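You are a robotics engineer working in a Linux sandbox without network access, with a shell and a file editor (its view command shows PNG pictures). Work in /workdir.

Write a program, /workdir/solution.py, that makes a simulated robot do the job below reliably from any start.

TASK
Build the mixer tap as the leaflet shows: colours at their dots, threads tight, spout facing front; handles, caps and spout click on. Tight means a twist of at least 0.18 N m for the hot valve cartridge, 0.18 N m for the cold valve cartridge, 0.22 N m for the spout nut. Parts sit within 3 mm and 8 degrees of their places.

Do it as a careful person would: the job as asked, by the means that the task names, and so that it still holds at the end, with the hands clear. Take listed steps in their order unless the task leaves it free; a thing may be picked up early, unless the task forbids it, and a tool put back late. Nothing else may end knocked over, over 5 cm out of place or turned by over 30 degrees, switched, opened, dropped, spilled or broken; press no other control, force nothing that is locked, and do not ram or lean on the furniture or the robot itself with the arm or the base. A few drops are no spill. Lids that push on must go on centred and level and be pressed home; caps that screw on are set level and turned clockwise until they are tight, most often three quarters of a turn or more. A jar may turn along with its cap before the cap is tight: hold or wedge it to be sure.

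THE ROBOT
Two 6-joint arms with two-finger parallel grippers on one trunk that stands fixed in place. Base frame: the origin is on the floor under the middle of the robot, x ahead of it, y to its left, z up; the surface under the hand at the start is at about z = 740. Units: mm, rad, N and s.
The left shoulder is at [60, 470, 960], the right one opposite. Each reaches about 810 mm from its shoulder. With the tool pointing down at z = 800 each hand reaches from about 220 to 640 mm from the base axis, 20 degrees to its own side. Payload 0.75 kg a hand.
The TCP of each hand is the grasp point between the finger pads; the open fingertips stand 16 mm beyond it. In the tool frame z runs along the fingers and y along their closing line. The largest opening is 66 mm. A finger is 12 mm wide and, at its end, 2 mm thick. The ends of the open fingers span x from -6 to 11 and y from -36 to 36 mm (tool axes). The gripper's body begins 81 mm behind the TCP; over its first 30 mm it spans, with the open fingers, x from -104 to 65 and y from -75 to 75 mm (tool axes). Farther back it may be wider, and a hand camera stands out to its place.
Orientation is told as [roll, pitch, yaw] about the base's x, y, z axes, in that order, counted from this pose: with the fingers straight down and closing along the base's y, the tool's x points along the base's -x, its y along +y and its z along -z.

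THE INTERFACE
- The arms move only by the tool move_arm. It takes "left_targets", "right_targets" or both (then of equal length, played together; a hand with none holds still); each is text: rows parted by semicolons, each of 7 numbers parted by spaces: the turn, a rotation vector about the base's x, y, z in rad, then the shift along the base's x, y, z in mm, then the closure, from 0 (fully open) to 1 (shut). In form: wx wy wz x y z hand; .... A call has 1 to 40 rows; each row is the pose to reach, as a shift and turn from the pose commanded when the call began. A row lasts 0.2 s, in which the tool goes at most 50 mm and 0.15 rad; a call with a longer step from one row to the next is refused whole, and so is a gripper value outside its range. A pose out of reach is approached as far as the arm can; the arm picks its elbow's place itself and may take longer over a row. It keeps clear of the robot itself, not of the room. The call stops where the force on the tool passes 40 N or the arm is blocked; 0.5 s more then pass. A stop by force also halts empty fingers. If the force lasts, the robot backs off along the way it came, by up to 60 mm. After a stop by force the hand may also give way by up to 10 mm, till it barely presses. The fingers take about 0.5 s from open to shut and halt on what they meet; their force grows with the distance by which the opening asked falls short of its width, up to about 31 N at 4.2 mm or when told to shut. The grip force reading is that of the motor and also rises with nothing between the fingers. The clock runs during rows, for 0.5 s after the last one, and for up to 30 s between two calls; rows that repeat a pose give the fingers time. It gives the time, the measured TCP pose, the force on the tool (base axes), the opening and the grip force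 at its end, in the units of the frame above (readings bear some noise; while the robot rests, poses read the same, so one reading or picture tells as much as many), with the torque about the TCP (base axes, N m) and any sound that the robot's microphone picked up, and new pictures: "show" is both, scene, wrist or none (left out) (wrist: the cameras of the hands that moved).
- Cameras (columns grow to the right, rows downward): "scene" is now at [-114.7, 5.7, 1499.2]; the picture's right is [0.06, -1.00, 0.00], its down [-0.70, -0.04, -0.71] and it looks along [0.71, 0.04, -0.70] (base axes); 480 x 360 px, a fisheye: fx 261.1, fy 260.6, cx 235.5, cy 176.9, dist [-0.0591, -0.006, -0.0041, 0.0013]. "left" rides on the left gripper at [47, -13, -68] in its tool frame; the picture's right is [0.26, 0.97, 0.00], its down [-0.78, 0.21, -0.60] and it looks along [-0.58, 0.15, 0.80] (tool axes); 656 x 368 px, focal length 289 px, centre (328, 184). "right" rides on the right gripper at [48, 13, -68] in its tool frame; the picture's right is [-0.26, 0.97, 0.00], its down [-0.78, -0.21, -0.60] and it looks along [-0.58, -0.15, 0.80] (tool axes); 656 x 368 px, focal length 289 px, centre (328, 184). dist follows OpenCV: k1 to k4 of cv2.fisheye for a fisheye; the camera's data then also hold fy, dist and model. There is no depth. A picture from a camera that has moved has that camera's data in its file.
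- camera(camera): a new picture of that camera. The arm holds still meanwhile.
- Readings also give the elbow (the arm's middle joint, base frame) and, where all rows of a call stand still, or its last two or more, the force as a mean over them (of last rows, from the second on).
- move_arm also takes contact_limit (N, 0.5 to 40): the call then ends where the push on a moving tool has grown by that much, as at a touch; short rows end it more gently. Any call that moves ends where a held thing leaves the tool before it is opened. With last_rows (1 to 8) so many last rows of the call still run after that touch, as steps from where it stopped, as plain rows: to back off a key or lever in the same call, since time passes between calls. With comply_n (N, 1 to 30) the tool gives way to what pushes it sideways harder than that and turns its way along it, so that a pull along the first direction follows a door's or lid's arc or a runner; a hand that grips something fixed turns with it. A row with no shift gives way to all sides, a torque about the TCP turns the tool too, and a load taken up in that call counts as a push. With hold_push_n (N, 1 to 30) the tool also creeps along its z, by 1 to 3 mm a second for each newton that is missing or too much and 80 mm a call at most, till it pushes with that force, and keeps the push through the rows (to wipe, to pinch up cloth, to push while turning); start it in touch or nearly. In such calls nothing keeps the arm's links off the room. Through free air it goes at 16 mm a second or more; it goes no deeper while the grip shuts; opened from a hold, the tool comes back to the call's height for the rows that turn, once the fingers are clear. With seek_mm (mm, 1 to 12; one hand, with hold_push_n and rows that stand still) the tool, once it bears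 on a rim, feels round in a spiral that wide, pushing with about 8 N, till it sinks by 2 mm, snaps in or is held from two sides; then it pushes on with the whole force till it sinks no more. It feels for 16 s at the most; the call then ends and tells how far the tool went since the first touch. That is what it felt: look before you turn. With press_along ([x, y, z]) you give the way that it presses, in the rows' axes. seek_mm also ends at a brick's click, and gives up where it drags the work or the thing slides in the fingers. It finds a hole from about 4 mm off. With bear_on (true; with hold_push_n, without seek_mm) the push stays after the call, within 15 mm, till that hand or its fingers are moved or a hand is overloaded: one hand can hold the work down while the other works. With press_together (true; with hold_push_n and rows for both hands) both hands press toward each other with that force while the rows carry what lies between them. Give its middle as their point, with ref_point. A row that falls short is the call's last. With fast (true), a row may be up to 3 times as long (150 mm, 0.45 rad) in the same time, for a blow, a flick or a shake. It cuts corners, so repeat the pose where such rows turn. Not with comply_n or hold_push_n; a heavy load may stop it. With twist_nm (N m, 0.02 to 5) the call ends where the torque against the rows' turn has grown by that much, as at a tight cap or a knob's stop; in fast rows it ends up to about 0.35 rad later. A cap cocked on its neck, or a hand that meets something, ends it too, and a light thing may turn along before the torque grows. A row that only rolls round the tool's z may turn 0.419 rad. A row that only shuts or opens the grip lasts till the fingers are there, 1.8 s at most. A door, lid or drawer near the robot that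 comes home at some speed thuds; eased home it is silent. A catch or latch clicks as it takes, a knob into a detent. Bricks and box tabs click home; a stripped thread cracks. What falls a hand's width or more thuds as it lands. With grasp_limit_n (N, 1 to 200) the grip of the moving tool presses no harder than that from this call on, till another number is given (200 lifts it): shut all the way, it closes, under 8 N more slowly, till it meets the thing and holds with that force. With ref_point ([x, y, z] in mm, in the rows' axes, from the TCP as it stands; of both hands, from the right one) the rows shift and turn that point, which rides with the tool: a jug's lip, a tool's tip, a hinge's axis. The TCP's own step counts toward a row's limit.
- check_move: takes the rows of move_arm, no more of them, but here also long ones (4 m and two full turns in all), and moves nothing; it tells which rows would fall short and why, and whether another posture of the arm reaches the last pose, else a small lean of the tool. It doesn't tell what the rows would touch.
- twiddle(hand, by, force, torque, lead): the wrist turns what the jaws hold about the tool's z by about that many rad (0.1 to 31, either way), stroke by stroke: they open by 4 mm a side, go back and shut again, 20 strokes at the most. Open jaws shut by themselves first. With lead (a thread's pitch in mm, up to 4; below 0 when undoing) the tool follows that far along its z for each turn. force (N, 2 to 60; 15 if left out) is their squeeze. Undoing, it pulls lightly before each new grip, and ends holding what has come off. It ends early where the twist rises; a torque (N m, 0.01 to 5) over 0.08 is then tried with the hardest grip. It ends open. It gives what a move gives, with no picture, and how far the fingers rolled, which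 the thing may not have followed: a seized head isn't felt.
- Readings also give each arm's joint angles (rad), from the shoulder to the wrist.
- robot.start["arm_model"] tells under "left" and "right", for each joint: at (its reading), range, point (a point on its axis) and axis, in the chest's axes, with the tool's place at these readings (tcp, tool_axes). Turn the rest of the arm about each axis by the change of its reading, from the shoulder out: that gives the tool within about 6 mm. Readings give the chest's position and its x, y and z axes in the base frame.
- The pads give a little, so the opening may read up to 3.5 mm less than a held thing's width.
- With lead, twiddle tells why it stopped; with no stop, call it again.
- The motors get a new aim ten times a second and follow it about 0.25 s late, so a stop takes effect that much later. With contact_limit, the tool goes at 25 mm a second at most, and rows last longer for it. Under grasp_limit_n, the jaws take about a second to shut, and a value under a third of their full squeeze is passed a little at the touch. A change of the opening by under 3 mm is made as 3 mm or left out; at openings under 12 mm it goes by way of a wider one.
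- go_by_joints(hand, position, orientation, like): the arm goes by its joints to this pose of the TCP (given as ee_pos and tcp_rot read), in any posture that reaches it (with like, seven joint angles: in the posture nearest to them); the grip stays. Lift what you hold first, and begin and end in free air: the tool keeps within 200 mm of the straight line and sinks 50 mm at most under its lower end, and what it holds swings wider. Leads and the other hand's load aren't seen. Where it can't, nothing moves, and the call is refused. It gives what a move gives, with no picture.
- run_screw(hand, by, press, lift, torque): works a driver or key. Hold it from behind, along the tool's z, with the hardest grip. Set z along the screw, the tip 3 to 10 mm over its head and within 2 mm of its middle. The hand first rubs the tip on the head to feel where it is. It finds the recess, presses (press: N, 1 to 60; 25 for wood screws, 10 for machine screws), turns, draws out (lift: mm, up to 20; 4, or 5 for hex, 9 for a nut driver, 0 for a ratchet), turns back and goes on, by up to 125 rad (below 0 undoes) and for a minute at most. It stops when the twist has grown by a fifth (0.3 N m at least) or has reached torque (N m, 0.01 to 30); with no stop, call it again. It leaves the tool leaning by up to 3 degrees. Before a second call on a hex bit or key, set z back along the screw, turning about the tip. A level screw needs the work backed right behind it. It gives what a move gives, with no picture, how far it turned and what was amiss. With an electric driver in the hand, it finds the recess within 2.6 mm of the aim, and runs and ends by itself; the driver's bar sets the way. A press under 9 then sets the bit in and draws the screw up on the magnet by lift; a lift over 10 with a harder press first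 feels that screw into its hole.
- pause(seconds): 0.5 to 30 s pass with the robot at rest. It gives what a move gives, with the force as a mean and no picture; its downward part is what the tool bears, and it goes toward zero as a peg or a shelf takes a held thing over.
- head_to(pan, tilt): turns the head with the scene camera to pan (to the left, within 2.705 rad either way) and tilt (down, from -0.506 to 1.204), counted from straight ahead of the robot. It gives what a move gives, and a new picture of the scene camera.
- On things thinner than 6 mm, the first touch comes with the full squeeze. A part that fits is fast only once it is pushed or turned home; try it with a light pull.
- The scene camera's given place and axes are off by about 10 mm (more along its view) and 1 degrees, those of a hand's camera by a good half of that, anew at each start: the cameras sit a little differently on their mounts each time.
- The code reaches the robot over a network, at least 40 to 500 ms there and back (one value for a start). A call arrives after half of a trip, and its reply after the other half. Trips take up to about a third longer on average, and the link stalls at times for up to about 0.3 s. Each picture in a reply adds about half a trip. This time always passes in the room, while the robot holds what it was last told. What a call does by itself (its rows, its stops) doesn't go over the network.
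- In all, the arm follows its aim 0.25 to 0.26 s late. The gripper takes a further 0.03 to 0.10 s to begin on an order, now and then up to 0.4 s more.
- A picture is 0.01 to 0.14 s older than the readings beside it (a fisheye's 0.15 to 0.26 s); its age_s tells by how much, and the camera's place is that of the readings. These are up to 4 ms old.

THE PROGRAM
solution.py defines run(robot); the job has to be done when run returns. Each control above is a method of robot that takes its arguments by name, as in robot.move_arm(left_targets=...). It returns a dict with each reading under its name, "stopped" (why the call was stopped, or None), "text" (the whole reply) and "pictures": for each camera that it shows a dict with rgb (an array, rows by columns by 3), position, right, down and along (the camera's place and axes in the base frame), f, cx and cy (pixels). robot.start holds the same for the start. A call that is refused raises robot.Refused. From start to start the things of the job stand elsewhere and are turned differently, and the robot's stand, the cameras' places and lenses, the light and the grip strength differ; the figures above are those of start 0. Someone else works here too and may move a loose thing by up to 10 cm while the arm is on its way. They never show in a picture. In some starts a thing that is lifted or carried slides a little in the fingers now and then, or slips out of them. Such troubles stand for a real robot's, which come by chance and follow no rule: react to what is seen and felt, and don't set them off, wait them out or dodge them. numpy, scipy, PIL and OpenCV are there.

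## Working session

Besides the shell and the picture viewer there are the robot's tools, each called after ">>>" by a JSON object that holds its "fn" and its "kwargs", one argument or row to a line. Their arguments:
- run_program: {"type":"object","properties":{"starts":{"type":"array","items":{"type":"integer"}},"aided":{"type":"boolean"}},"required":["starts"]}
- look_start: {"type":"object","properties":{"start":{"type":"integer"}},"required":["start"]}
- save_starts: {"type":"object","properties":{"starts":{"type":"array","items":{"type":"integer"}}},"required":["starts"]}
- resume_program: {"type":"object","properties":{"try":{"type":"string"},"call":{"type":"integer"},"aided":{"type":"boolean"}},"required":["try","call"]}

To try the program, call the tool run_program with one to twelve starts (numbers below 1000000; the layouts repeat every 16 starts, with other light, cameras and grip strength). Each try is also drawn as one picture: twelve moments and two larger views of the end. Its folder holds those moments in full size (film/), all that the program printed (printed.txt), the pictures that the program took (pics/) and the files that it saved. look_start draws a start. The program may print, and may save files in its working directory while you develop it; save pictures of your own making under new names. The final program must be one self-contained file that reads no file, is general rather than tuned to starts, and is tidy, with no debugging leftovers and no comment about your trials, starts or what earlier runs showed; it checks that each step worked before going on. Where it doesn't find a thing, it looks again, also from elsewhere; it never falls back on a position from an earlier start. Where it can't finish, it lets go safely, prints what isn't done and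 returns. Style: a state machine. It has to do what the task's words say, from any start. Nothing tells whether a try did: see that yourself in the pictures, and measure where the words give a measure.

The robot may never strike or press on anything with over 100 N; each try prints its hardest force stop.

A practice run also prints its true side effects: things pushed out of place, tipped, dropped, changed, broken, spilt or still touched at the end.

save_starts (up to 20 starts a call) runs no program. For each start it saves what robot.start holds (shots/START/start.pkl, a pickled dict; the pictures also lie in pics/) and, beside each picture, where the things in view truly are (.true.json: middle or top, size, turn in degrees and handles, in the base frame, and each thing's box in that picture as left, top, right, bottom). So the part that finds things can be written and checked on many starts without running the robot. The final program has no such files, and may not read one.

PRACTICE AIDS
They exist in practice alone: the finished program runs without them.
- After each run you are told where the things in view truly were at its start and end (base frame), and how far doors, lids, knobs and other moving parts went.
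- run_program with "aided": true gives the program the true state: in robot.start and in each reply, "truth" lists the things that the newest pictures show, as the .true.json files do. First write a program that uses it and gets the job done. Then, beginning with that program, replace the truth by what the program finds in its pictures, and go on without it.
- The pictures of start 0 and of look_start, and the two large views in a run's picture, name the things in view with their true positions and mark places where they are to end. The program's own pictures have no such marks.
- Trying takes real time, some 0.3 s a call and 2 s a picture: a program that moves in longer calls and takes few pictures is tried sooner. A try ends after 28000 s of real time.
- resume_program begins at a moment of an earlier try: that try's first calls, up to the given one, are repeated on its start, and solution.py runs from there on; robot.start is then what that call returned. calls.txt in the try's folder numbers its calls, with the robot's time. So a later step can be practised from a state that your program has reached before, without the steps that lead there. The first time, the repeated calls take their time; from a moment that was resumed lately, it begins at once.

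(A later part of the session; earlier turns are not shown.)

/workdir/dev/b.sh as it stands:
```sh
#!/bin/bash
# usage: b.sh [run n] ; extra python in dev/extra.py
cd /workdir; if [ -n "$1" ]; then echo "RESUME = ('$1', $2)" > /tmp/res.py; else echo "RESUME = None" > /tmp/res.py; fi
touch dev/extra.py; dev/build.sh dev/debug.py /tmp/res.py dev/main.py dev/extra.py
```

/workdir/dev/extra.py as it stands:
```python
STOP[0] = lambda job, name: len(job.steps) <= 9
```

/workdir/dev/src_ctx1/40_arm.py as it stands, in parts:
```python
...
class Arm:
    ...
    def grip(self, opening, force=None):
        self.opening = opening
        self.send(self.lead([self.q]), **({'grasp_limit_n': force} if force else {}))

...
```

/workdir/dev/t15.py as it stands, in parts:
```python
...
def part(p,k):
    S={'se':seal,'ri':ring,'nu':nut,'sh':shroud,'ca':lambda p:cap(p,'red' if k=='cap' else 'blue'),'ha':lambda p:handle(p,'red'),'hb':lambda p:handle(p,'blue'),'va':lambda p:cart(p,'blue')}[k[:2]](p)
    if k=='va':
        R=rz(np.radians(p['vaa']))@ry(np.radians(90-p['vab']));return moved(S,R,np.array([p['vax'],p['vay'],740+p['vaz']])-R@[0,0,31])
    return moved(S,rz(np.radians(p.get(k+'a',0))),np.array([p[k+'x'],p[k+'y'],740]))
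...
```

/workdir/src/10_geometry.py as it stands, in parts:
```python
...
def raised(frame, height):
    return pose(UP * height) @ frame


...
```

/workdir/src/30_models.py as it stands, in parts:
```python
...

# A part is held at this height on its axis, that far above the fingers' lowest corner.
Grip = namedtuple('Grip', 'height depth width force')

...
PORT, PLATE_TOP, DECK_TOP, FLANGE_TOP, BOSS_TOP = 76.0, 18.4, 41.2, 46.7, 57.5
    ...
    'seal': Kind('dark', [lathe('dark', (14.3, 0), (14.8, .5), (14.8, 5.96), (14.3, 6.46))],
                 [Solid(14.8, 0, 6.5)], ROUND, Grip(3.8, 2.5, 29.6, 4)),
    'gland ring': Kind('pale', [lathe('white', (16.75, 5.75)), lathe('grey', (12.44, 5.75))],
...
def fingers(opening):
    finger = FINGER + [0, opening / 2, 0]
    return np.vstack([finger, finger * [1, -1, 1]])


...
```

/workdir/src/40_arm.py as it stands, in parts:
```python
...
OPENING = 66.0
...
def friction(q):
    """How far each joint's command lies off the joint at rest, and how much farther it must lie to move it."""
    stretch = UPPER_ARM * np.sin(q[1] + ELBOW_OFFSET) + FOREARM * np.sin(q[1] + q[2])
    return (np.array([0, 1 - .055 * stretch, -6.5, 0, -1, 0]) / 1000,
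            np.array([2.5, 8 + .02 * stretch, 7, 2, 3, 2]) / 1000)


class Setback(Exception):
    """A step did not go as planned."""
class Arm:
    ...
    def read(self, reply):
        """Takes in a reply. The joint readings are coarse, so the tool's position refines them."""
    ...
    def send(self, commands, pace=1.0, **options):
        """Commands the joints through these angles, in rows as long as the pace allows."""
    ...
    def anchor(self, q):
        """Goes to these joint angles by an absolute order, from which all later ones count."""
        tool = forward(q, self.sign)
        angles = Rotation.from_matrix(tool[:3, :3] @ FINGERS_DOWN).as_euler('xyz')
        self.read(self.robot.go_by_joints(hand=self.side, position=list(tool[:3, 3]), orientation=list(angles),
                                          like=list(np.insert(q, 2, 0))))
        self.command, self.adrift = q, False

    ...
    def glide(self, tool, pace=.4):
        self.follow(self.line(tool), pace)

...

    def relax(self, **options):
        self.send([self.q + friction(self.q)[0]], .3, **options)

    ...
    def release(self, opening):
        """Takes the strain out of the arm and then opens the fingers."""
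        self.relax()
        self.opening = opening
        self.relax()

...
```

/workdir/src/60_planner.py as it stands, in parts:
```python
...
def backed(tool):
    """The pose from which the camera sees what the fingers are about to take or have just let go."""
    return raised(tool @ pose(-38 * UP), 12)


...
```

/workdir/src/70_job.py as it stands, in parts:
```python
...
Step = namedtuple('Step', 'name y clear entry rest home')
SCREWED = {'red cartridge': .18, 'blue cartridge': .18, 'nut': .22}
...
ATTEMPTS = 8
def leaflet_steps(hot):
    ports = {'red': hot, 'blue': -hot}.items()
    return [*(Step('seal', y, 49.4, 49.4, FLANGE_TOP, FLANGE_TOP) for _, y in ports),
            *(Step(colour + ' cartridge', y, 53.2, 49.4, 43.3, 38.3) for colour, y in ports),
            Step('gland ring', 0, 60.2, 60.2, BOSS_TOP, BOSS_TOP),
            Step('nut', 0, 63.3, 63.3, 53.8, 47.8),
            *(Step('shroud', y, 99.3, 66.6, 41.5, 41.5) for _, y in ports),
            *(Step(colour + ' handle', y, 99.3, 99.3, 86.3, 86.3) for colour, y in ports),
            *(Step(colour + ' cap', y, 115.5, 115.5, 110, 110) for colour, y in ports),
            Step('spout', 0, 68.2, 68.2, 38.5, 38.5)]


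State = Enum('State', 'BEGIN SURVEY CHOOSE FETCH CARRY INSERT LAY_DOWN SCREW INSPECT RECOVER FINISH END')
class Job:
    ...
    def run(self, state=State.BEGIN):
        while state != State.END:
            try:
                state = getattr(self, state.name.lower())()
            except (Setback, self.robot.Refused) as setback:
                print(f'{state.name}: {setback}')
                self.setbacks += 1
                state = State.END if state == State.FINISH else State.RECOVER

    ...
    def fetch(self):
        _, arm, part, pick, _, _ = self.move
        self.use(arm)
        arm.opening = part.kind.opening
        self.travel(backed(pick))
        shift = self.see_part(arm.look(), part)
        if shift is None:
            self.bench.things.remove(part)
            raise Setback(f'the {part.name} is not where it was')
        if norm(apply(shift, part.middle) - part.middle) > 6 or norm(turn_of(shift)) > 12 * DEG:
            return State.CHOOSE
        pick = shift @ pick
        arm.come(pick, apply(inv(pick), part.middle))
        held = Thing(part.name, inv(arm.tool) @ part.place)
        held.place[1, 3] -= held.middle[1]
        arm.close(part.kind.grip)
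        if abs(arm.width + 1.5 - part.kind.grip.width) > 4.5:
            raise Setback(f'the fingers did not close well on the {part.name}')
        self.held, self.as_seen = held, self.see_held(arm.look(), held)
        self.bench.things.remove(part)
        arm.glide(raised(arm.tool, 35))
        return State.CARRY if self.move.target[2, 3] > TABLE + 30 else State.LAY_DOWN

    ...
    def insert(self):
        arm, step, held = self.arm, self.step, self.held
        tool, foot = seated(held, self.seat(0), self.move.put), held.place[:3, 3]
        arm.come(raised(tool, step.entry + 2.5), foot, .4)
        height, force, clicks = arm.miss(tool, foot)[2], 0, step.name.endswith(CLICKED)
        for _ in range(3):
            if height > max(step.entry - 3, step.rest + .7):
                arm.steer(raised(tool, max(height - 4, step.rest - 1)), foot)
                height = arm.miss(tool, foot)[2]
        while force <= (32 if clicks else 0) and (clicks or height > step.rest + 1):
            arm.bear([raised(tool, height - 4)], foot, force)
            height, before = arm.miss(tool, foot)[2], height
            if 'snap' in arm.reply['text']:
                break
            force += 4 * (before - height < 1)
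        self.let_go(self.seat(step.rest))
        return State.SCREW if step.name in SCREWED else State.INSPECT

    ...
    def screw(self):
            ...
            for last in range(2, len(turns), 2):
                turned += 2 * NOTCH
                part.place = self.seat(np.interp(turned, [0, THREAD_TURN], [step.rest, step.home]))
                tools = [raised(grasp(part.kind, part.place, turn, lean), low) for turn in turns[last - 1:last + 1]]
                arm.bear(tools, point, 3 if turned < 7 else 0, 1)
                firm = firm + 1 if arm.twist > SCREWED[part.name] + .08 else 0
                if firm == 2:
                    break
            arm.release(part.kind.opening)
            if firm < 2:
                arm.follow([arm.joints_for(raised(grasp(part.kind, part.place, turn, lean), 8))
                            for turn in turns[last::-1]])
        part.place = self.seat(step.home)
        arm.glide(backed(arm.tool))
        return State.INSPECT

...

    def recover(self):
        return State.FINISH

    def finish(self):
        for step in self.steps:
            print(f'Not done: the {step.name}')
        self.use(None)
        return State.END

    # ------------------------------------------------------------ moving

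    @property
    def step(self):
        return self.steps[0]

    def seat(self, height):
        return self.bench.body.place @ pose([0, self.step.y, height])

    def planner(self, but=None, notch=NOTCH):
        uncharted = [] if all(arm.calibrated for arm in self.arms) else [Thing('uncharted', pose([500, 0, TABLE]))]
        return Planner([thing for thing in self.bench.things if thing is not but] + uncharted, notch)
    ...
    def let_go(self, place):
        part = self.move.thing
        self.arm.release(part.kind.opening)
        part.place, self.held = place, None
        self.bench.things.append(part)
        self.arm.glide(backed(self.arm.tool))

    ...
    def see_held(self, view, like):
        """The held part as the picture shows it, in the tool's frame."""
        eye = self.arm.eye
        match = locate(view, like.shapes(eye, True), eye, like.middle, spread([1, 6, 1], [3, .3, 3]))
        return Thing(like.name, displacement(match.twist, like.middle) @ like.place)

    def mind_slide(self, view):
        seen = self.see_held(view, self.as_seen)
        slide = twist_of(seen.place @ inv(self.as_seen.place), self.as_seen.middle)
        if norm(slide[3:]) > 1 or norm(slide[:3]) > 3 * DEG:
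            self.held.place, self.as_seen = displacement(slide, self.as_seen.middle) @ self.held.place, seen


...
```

View /workdir/pics/m.png

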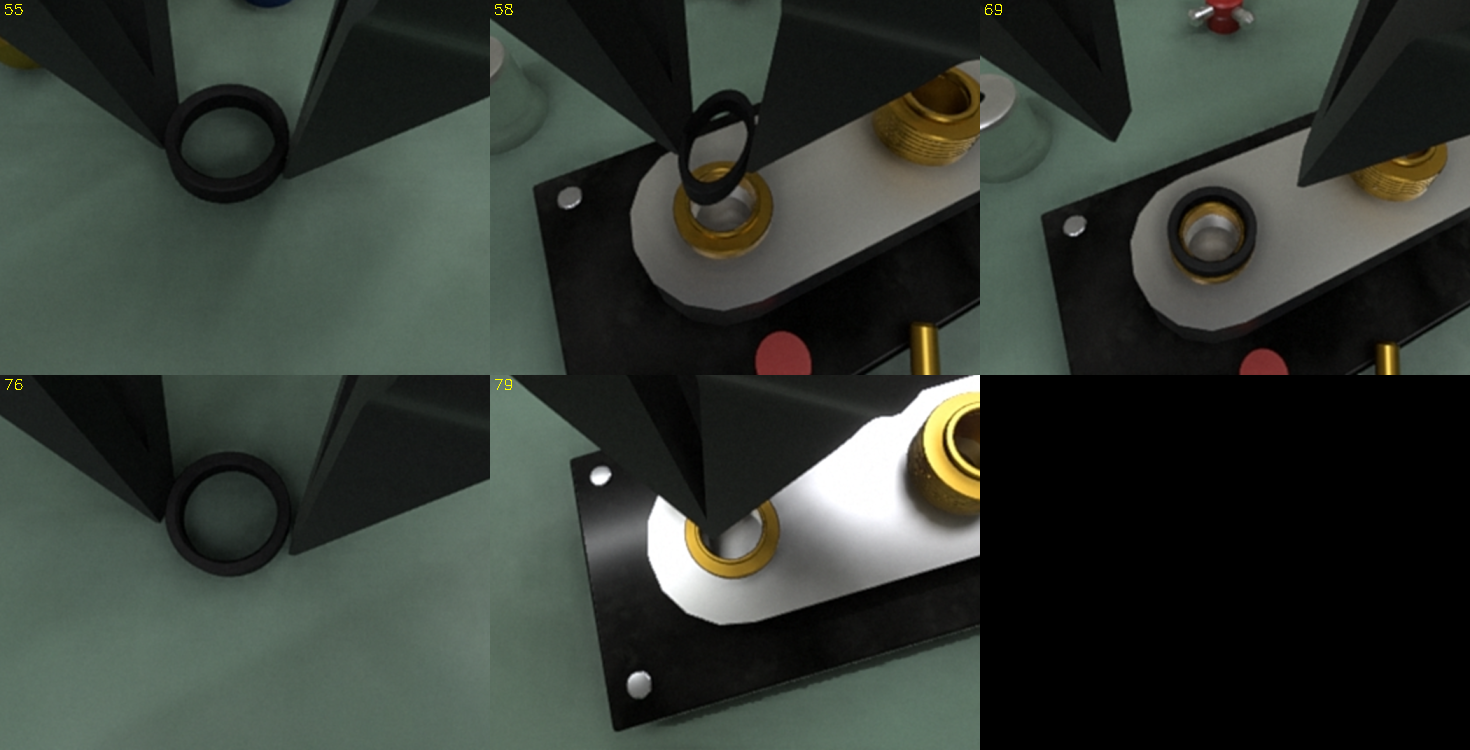

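```bash
cd /workdir; python3 - <<'E'
p='/workdir/src/30_models.py'; s=open(p).read()
s=s.replace("""# A part is held at this height on its axis, that far above the fingers' lowest corner.
Grip = namedtuple('Grip', 'height depth width force')""","""# A part is held at this height on its axis, that far above the fingers' lowest corner. The fingers stop at the gap.
Grip = namedtuple('Grip', 'height depth width force gap', defaults=(0,))""")
s=s.replace("Grip(3.8, 2.5, 29.6, 4)","Grip(3.8, 2.5, 29.6, 10, 26)")
open(p,'w').write(s)
p='/workdir/src/40_arm.py'; s=open(p).read()
a=s.index('    def relax('); b=s.index('    @property\n    def twist')
s=s[:a]+'''    def set_fingers(self, opening, **options):
        """Takes the strain out of the arm and then moves the fingers."""
        self.send([self.q + friction(self.q)[0]], .3)
        self.opening = opening
        self.send([self.command], **options)

    def holds(self, grip):
        return self.opening == grip.gap and -6 < self.width - grip.width < 3

    def close(self, grip):
        self.set_fingers(grip.gap, grasp_limit_n=grip.force)
        if not self.holds(grip):
            raise Setback(f'the {self.side} fingers did not close well on the part')

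'''+s[b:]
open(p,'w').write(s)
p='/workdir/src/70_job.py'; s=open(p).read()
s=s.replace("Step('seal', y, 49.4, 49.4, FLANGE_TOP, FLANGE_TOP)","Step('seal', y, 49.4, 49.4, 49.4, FLANGE_TOP)")
s=s.replace('''        if abs(arm.width + 1.5 - part.kind.grip.width) > 4.5:
            raise Setback(f'the fingers did not close well on the {part.name}')
''','')
s=s.replace("arm.release(","arm.set_fingers(")
s=s.replace('''        pick = shift @ pick
''','''        pick = shift @ pick
        self.shunned.append(pick)
''')
s=s.replace('''        self.let_go(self.seat(step.rest))
        return State.SCREW if step.name in SCREWED else State.INSPECT''','''        self.let_go(self.seat(step.rest if step.name in SCREWED else step.home))
        return State.SCREW if step.name in SCREWED else State.INSPECT''')
s=s.replace('''    def recover(self):
        return State.FINISH
''','''    def recover(self):
        """Gets the hand free, and starts the step afresh."""
        arm, held = self.arm, self.held
        if not self.bench or not all(arm.calibrated for arm in self.arms):
            return State.BEGIN if self.setbacks < 3 else State.FINISH
        if held and not arm.holds(held.kind.grip):
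            held = self.held = None
        if arm:
            if not held and arm.width > 5:
                arm.set_fingers(max(arm.opening, min(arm.width + 14, OPENING)))
            arm.glide(raised(arm.tool if held else backed(arm.tool), 45))
            if arm.adrift:
                arm.anchor(arm.q)
        if held:
            return State.FINISH
        return State.SURVEY if self.setbacks < ATTEMPTS else State.FINISH
''')
s=s.replace('''        seen = self.see_held(view, self.as_seen)
''','''        if not self.arm.holds(self.held.kind.grip):
            raise Setback(f'the {self.held.name} has left the fingers')
        seen = self.see_held(view, self.as_seen)
''')
s=s.replace("state = State.END if state == State.FINISH else State.RECOVER","state = State.END if state == State.FINISH else State.FINISH if self.setbacks > 2 * ATTEMPTS else State.RECOVER")
open(p,'w').write(s)
E
echo "" > dev/extra.py; dev/b.sh
```

```text
1618 solution.py
```

>>> {"fn": "run_program", "kwargs": {
  "starts": [0,13,4],
  "aided": true
}}

```text
start 0: the program ran to its end; ended at 277 s after 107 calls; force stops 0; side effects: none; picture: runs/031_start0/film.png
truly, at the start (base frame, mm): valve seal middle [314.0, 230.0, 743.0], turned -159.0 degrees; chrome shroud middle [598.0, 248.0, 759.0], turned -87.0 degrees; valve seal middle [335.0, 144.0, 743.0], turned 151.0 degrees; chrome shroud middle [291.0, -142.0, 759.0], turned -52.0 degrees; nylon gland ring middle [474.0, 325.0, 743.0], turned 135.0 degrees; spout nut middle [617.0, -309.0, 750.0], turned -172.0 degrees; swan neck spout middle [539.0, -210.0, 835.0], turned -90.0 degrees; hot valve cartridge middle [645.0, 377.0, 753.0], turned 123.0 degrees; cold valve cartridge middle [414.0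, 149.0, 757.0], turned 141.0 degrees; hot cross handle middle [644.0, 101.0, 755.0], turned -165.0 degrees; cold cross handle middle [334.0, -47.0, 755.0], turned 126.0 degrees; cold index cap middle [370.0, 92.0, 746.0], turned -59.0 degrees
truly, at the end (base frame, mm): chrome shroud middle [598.0, 248.0, 759.0], turned -87.0 degrees; valve seal middle [334.0, 144.0, 743.0], turned 155.0 degrees; chrome shroud middle [291.0, -142.0, 759.0], turned -52.0 degrees; spout nut middle [617.0, -309.0, 750.0], turned -172.0 degrees; swan neck spout middle [539.0, -210.0, 835.0], turned -90.0 degrees; hot valve cartridge middle [645.0, 377.0, 753.0], turned 123.0 degrees; cold valve cartridge middle [414.0, 149.0, 757.0], turned 141.0 degrees; hot cross handle middle [644.0, 101.0, 755.0], turned -165.0 degrees; cold cross handle middle [334.0, -47.0, 755.0], turned 126.0 degrees; cold index cap middle [370.0, 92.0, 746.0], turned -59.0 degrees
left ['red cartridge', 'blue cartridge', 'gland ring', 'nut', 'shroud', 'shroud', 'red handle', 'blue handle', 'red cap', 'blue cap', 'spout'] clock 277
real 232 cpu 98 calls 107

start 13: the program ran to its end; ended at 211 s after 95 calls; force stops 0; side effects: none; picture: runs/031_start13/film.png
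truly, at the start (base frame, mm): valve seal middle [505.0, -177.0, 743.0], turned -157.0 degrees; chrome shroud middle [365.0, 97.0, 759.0], turned -44.0 degrees; valve seal middle [305.0, -213.0, 743.0], turned 99.0 degrees; chrome shroud middle [474.0, -281.0, 759.0], turned 16.0 degrees; nylon gland ring middle [648.0, 129.0, 743.0], turned 132.0 degrees; spout nut middle [663.0, -112.0, 750.0], turned -142.0 degrees; swan neck spout middle [589.0, -310.0, 835.0], turned -90.0 degrees; hot valve cartridge middle [472.0, 368.0, 753.0], turned -177.0 degrees; cold valve cartridge middle [427.0, 195.0, 753.0], turned 94.0 degrees; hot cross handle middle [598.0, 405.0, 755.0], turned -8.0 degrees; cold cross handle middle [355.0, -95.0, 755.0], turned 118.0 degrees; hot index cap middle [517.0, 240.0, 746.0], turned -15.0 degrees; cold index cap middle [681.0, -242.0, 746.0], turned 48.0 degrees
truly, at the end (base frame, mm): valve seal middle [505.0, -177.0, 743.0], turned -157.0 degrees; chrome shroud middle [365.0, 97.0, 759.0], turned -44.0 degrees; valve seal middle [361.0, -263.0, 743.0], turned 97.0 degrees; chrome shroud middle [474.0, -281.0, 759.0], turned 16.0 degrees; spout nut middle [663.0, -112.0, 750.0], turned -142.0 degrees; swan neck spout middle [589.0, -310.0, 835.0], turned -90.0 degrees; hot valve cartridge middle [472.0, 368.0, 753.0], turned -177.0 degrees; cold valve cartridge middle [427.0, 195.0, 753.0], turned 94.0 degrees; hot cross handle middle [598.0, 405.0, 755.0], turned -8.0 degrees; cold cross handle middle [357.0, -92.0, 755.0], turned 119.0 degrees; cold index cap middle [681.0, -242.0, 746.0], turned 48.0 degrees
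left ['seal', 'seal', 'red cartridge', 'blue cartridge', 'gland ring', 'nut', 'shroud', 'shroud', 'red handle', 'blue handle', 'red cap', 'blue cap', 'spout'] clock 211
real 115 cpu 13 calls 95

start 4: the program ran to its end; ended at 546 s after 310 calls; force stops 0; side effects: hk valve cold is still touched; picture: runs/031_start4/film.png
truly, at the start (base frame, mm): valve seal middle [309.0, 134.0, 743.0], turned 67.0 degrees; chrome shroud middle [427.0, 458.0, 759.0], turned 64.0 degrees; valve seal middle [604.0, 140.0, 743.0], turned -167.0 degrees; chrome shroud middle [441.0, -91.0, 759.0], turned 30.0 degrees; nylon gland ring middle [432.0, 334.0, 743.0], turned -37.0 degrees; spout nut middle [353.0, 205.0, 750.0], turned -152.0 degrees; swan neck spout middle [539.0, -160.0, 835.0], turned -90.0 degrees; hot valve cartridge middle [406.0, 89.0, 753.0], turned 13.0 degrees; cold valve cartridge middle [610.0, 436.0, 753.0], turned 131.0 degrees; hot cross handle middle [316.0, 438.0, 755.0], turned 5.0 degrees; cold cross handle middle [574.0, -44.0, 755.0], turned 0.0 degrees; hot index cap middle [373.0, 299.0, 746.0], turned -135.0 degrees; cold index cap middle [369.0, 101.0, 746.0], turned 8.0 degrees
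truly, at the end (base frame, mm): chrome shroud middle [427.0, 458.0, 759.0], turned 64.0 degrees; valve seal middle [605.0, 139.0, 743.0], turned -165.0 degrees; chrome shroud middle [441.0, -91.0, 759.0], turned 30.0 degrees; spout nut middle [353.0, 205.0, 750.0], turned -152.0 degrees; swan neck spout middle [539.0, -160.0, 835.0], turned -90.0 degrees; hot valve cartridge middle [490.0, 226.0, 809.0], turned -105.0 degrees; cold valve cartridge middle [158.0, 680.0, 1075.0], turned 76.0 degrees; hot cross handle middle [316.0, 438.0, 755.0], turned 5.0 degrees; cold cross handle middle [574.0, -44.0, 755.0], turned 0.0 degrees
left ['blue cartridge', 'gland ring', 'nut', 'shroud', 'shroud', 'red handle', 'blue handle', 'red cap', 'blue cap', 'spout'] clock 546
real 362 cpu 36 calls 310
```

```bash
cd /workdir; cat > dev/lo.sh <<'E'
#!/bin/bash
# lo.sh run from to
awk -v a=$2 -v b=${3:-99999} '{ if (match($0,/\[[0-9]+\]/) && RSTART<4) n=substr($0,RSTART+1,RLENGTH-2)+0; if (n>=a && n<=b) print }' /workdir/runs/$1/out.txt | grep -av "^Not done" | sed 's/  */ /g' | cut -c1-${W:-210}
E
chmod +x dev/lo.sh; dev/lo.sh 031_start0 47; dev/lo.sh 031_start13 44
```

```text
 [49] fit sight see_body 0.00 0 r[0. 0. 0.] t[0. 0. 0.]
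 [49] fit sight see_body 0.00 0 r[0. 0. 0.] t[0. 0. 0.]
 [49] fit sight see_part 0.61 31 r[0. 0. 2.] t[-2.3 1.9 0.1]
 [49] found [('nut', [632.0, -295.0, 753.0])] 0.1
[49] t=104 CHOOSE seal
 plan left 0.0 at [341. 152. 744.] pick h-60 l-0 put h-39 l0 to [496. 188. 789.] cpu 1.5
[49] t=104 FETCH seal
 [52] fit sight see_body 0.96 248 r[ 0. -0.1 0.1] t[-0. 0.9 0.4]
 [52] fit sight see_part 1.00 51 r[-0. -0. -0.] t[ 0.1 -0.1 -0.1]
 [57] come miss [ 0.14 -0.01 -0.24] ang [0.12 0.05 0.07] lag [0, -11, -6, 3, 2, 0] F [-2, 3, 0] w 44.0
 [59] close lag [0, -22, -5, 0, -1, -1] F [0, 0, 0] w 23.8
 [60] fit see_held fetch 0.47 21 r[ 0.1 -1.8 -0. ] t[-0.1 -0.1 2.1]
[61] t=133 CARRY seal
 [63] fit see_held mind_slide 0.13 6 r[-0. 0.9 0. ] t[-1. 0. 0.6]
 [63] fit sight see_body 0.96 399 r[0.1 0.2 0. ] t[-0.4 0.7 0.2]
[63] t=135 INSERT seal
 [67] come miss [ 0.22 0.06 -0.49] ang [ 0.35 -0.09 0.13] foot [ 0.22 0.06 51.41] lag [0, -16, -4, 1, -6, 0] F [-4, 2, 1] w 27.1
 [68] steer miss [0.31 0.07 1.87] ang [ 0.32 -0.04 0.01] foot [ 0.31 0.06 50.27] lag [1, -8, -6, 2, -6, -2] F [-7, 5, 2] w 27.1
 [69] steer miss [ 0.16 -0.13 0.62] ang [ 0.37 0.06 -0.01] foot [ 0.16 -0.14 49.02] lag [0, -7, -5, 3, -6, -1] F [-5, 4, 1] w 27.1
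[72] t=147 INSPECT seal
 [73] fit sight see_body 1.00 394 r[ 0.1 0. -0.1] t[-0.2 -0. -0. ]
 [73] fit inspect g 0.86 42 r[1.3 2.2 0.3] t[-0.4 0.1 -5.3]
 truth []
[73] t=147 CHOOSE seal
 plan left 0.7 at [318. 238. 744.] pick h-40 l-20 put h151 l-20 to [500. 36. 789.] cpu 0.8
[73] t=147 FETCH seal
 [75] fit sight see_body 1.00 34 r[-0. 0. 0.1] t[ 0.1 0.5 -0.2]
 [75] fit sight see_part 1.00 50 r[-0. -0. -0.] t[ 0.5 -0.6 -0.3]
 [78] come miss [-0.08 -0.16 0.46] ang [ 0.54 -0.23 -0.21] lag [0, -1, -7, -3, -4, 1] F [0, 1, 2] w 44.0
 [80] close lag [-1, -22, -6, 1, -1, 0] F [0, 0, -1] w 26.0
 [81] fit see_held fetch 0.73 33 r[ 0.1 -6.3 0. ] t[-0.2 -0.2 2.1]
[82] t=159 CARRY seal
 [84] fit see_held mind_slide 0.40 18 r[0. 1.3 0. ] t[ 0.6 -0.1 1.4]
 [84] fit sight see_body 0.97 360 r[ 0.3 -0.2 0. ] t[ 0.1 1. -0.3]
[84] t=166 INSERT seal
 [91] come miss [-0.41 -0.49 -2.93] ang [-0.47 -0.25 -0.27] foot [-0.42 -0.49 48.97] lag [0, -17, -7, -7, 0, 8] F [0, 0, 0] w 25.7
[94] t=178 INSPECT seal
 [95] fit sight see_body 0.98 386 r[-0. -0. -0.] t[-0. -0.3 0.1]
 [95] fit inspect g 1.00 48 r[-0.1 0.1 -0.7] t[ 0.2 0.2 -4.5]
 truth [('valve seal', [334.0, 144.0, 743.0], 0, 155.0)]
[95] t=178 CHOOSE red cartridge
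CHOOSE: neither hand can get the red cartridge to its place
[95] t=178 RECOVER red cartridge
[98] t=194 SURVEY red cartridge
[101] t=206 CHOOSE red cartridge
CHOOSE: neither hand can get the red cartridge to its place
[101] t=206 RECOVER red cartridge
[101] t=206 SURVEY red cartridge
[102] t=218 CHOOSE red cartridge
CHOOSE: neither hand can get the red cartridge to its place
[102] t=218 RECOVER red cartridge
[102] t=218 SURVEY red cartridge
[103] t=230 CHOOSE red cartridge
CHOOSE: neither hand can get the red cartridge to its place
[103] t=230 RECOVER red cartridge
[103] t=230 SURVEY red cartridge
[104] t=242 CHOOSE red cartridge
CHOOSE: neither hand can get the red cartridge to its place
[104] t=242 RECOVER red cartridge
[104] t=242 SURVEY red cartridge
[105] t=253 CHOOSE red cartridge
CHOOSE: neither hand can get the red cartridge to its place
[105] t=253 RECOVER red cartridge
[105] t=253 SURVEY red cartridge
[106] t=266 CHOOSE red cartridge
CHOOSE: neither hand can get the red cartridge to its place
[106] t=266 RECOVER red cartridge
[106] t=266 SURVEY red cartridge
[107] t=277 CHOOSE red cartridge
CHOOSE: neither hand can get the red cartridge to its place
[107] t=277 RECOVER red cartridge
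[107] t=277 FINISH red cartridge
 [44] fit sight see_body 0.00 0 r[0. 0. 0.] t[0. 0. 0.]
 [44] fit sight see_part 0.49 24 r[-0. -0. 0.] t[12.6 -8.2 0. ]
FETCH: the seal is not where it was
[44] t=117 RECOVER seal
[47] t=123 SURVEY seal
 [48] ~~ right hand out of reach, approached as far as the arm can: row 9 (row 9: joint 5 at its end (1 is at the shoulder); short by 8.0 mm and 0.017 rad)
SURVEY: the right arm fell short
[48] t=126 RECOVER seal
 [49] ~~ right hand out of reach, approached as far as the arm can: row 1 (row 1: joint 5 at its end (1 is at the shoulder); short by 6.0 mm and 0.017 rad)
 [50] ~~ right hand out of reach, approached as far as the arm can: row 1 (row 1: joint 5 at its end (1 is at the shoulder); short by 8.0 mm and 0.017 rad)
 [52] ~~ right hand out of reach, approached as far as the arm can: row 1 (row 1: joint 5 at its end (1 is at the shoulder); short by 13.0 mm and 0.017 rad)
RECOVER: the right arm fell short
[52] t=130 RECOVER seal
RECOVER: the right arm fell short
[55] t=137 RECOVER seal
RECOVER: the right arm fell short
[58] t=143 RECOVER seal
 [61] ~~ right hand out of reach, approached as far as the arm can: row 3 (row 3: joint 2 at its end (1 is at the shoulder); short by 16.0 mm and 0.0 rad)
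RECOVER: the right arm fell short
[61] t=148 RECOVER seal
 [62] ~~ right hand out of reach, approached as far as the arm can: row 1 (row 1: joint 2 at its end (1 is at the shoulder); short by 8.0 mm and 0.0 rad)
RECOVER: the right arm fell short
[64] t=153 RECOVER seal
RECOVER: the right arm fell short
[67] t=158 RECOVER seal
 [70] ~~ right hand out of reach, approached as far as the arm can: row 7 (row 7: joint 5 at its end (1 is at the shoulder); short by 13.0 mm and 0.0 rad)
RECOVER: the right arm fell short
[70] t=163 RECOVER seal
RECOVER: the right arm fell short
[73] t=169 RECOVER seal
RECOVER: the right arm fell short
[76] t=174 RECOVER seal
RECOVER: the right arm fell short
[79] t=180 RECOVER seal
RECOVER: the right arm fell short
[82] t=186 RECOVER seal
 [85] ~~ right hand out of reach, approached as far as the arm can: row 9 (row 9: joint 5 at its end (1 is at the shoulder); short by 10.0 mm and 0.0 rad)
RECOVER: the right arm fell short
[85] t=192 RECOVER seal
RECOVER: the right arm fell short
[88] t=198 RECOVER seal
RECOVER: the right arm fell short
[91] t=203 RECOVER seal
RECOVER: the right arm fell short
[94] t=209 FINISH seal
 [95] ~~ right hand out of reach, approached as far as the arm can: row 6 (row 6: joint 5 at its end (1 is at the shoulder); short by 7.0 mm and 0.0 rad)
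FINISH: the right arm fell short
```

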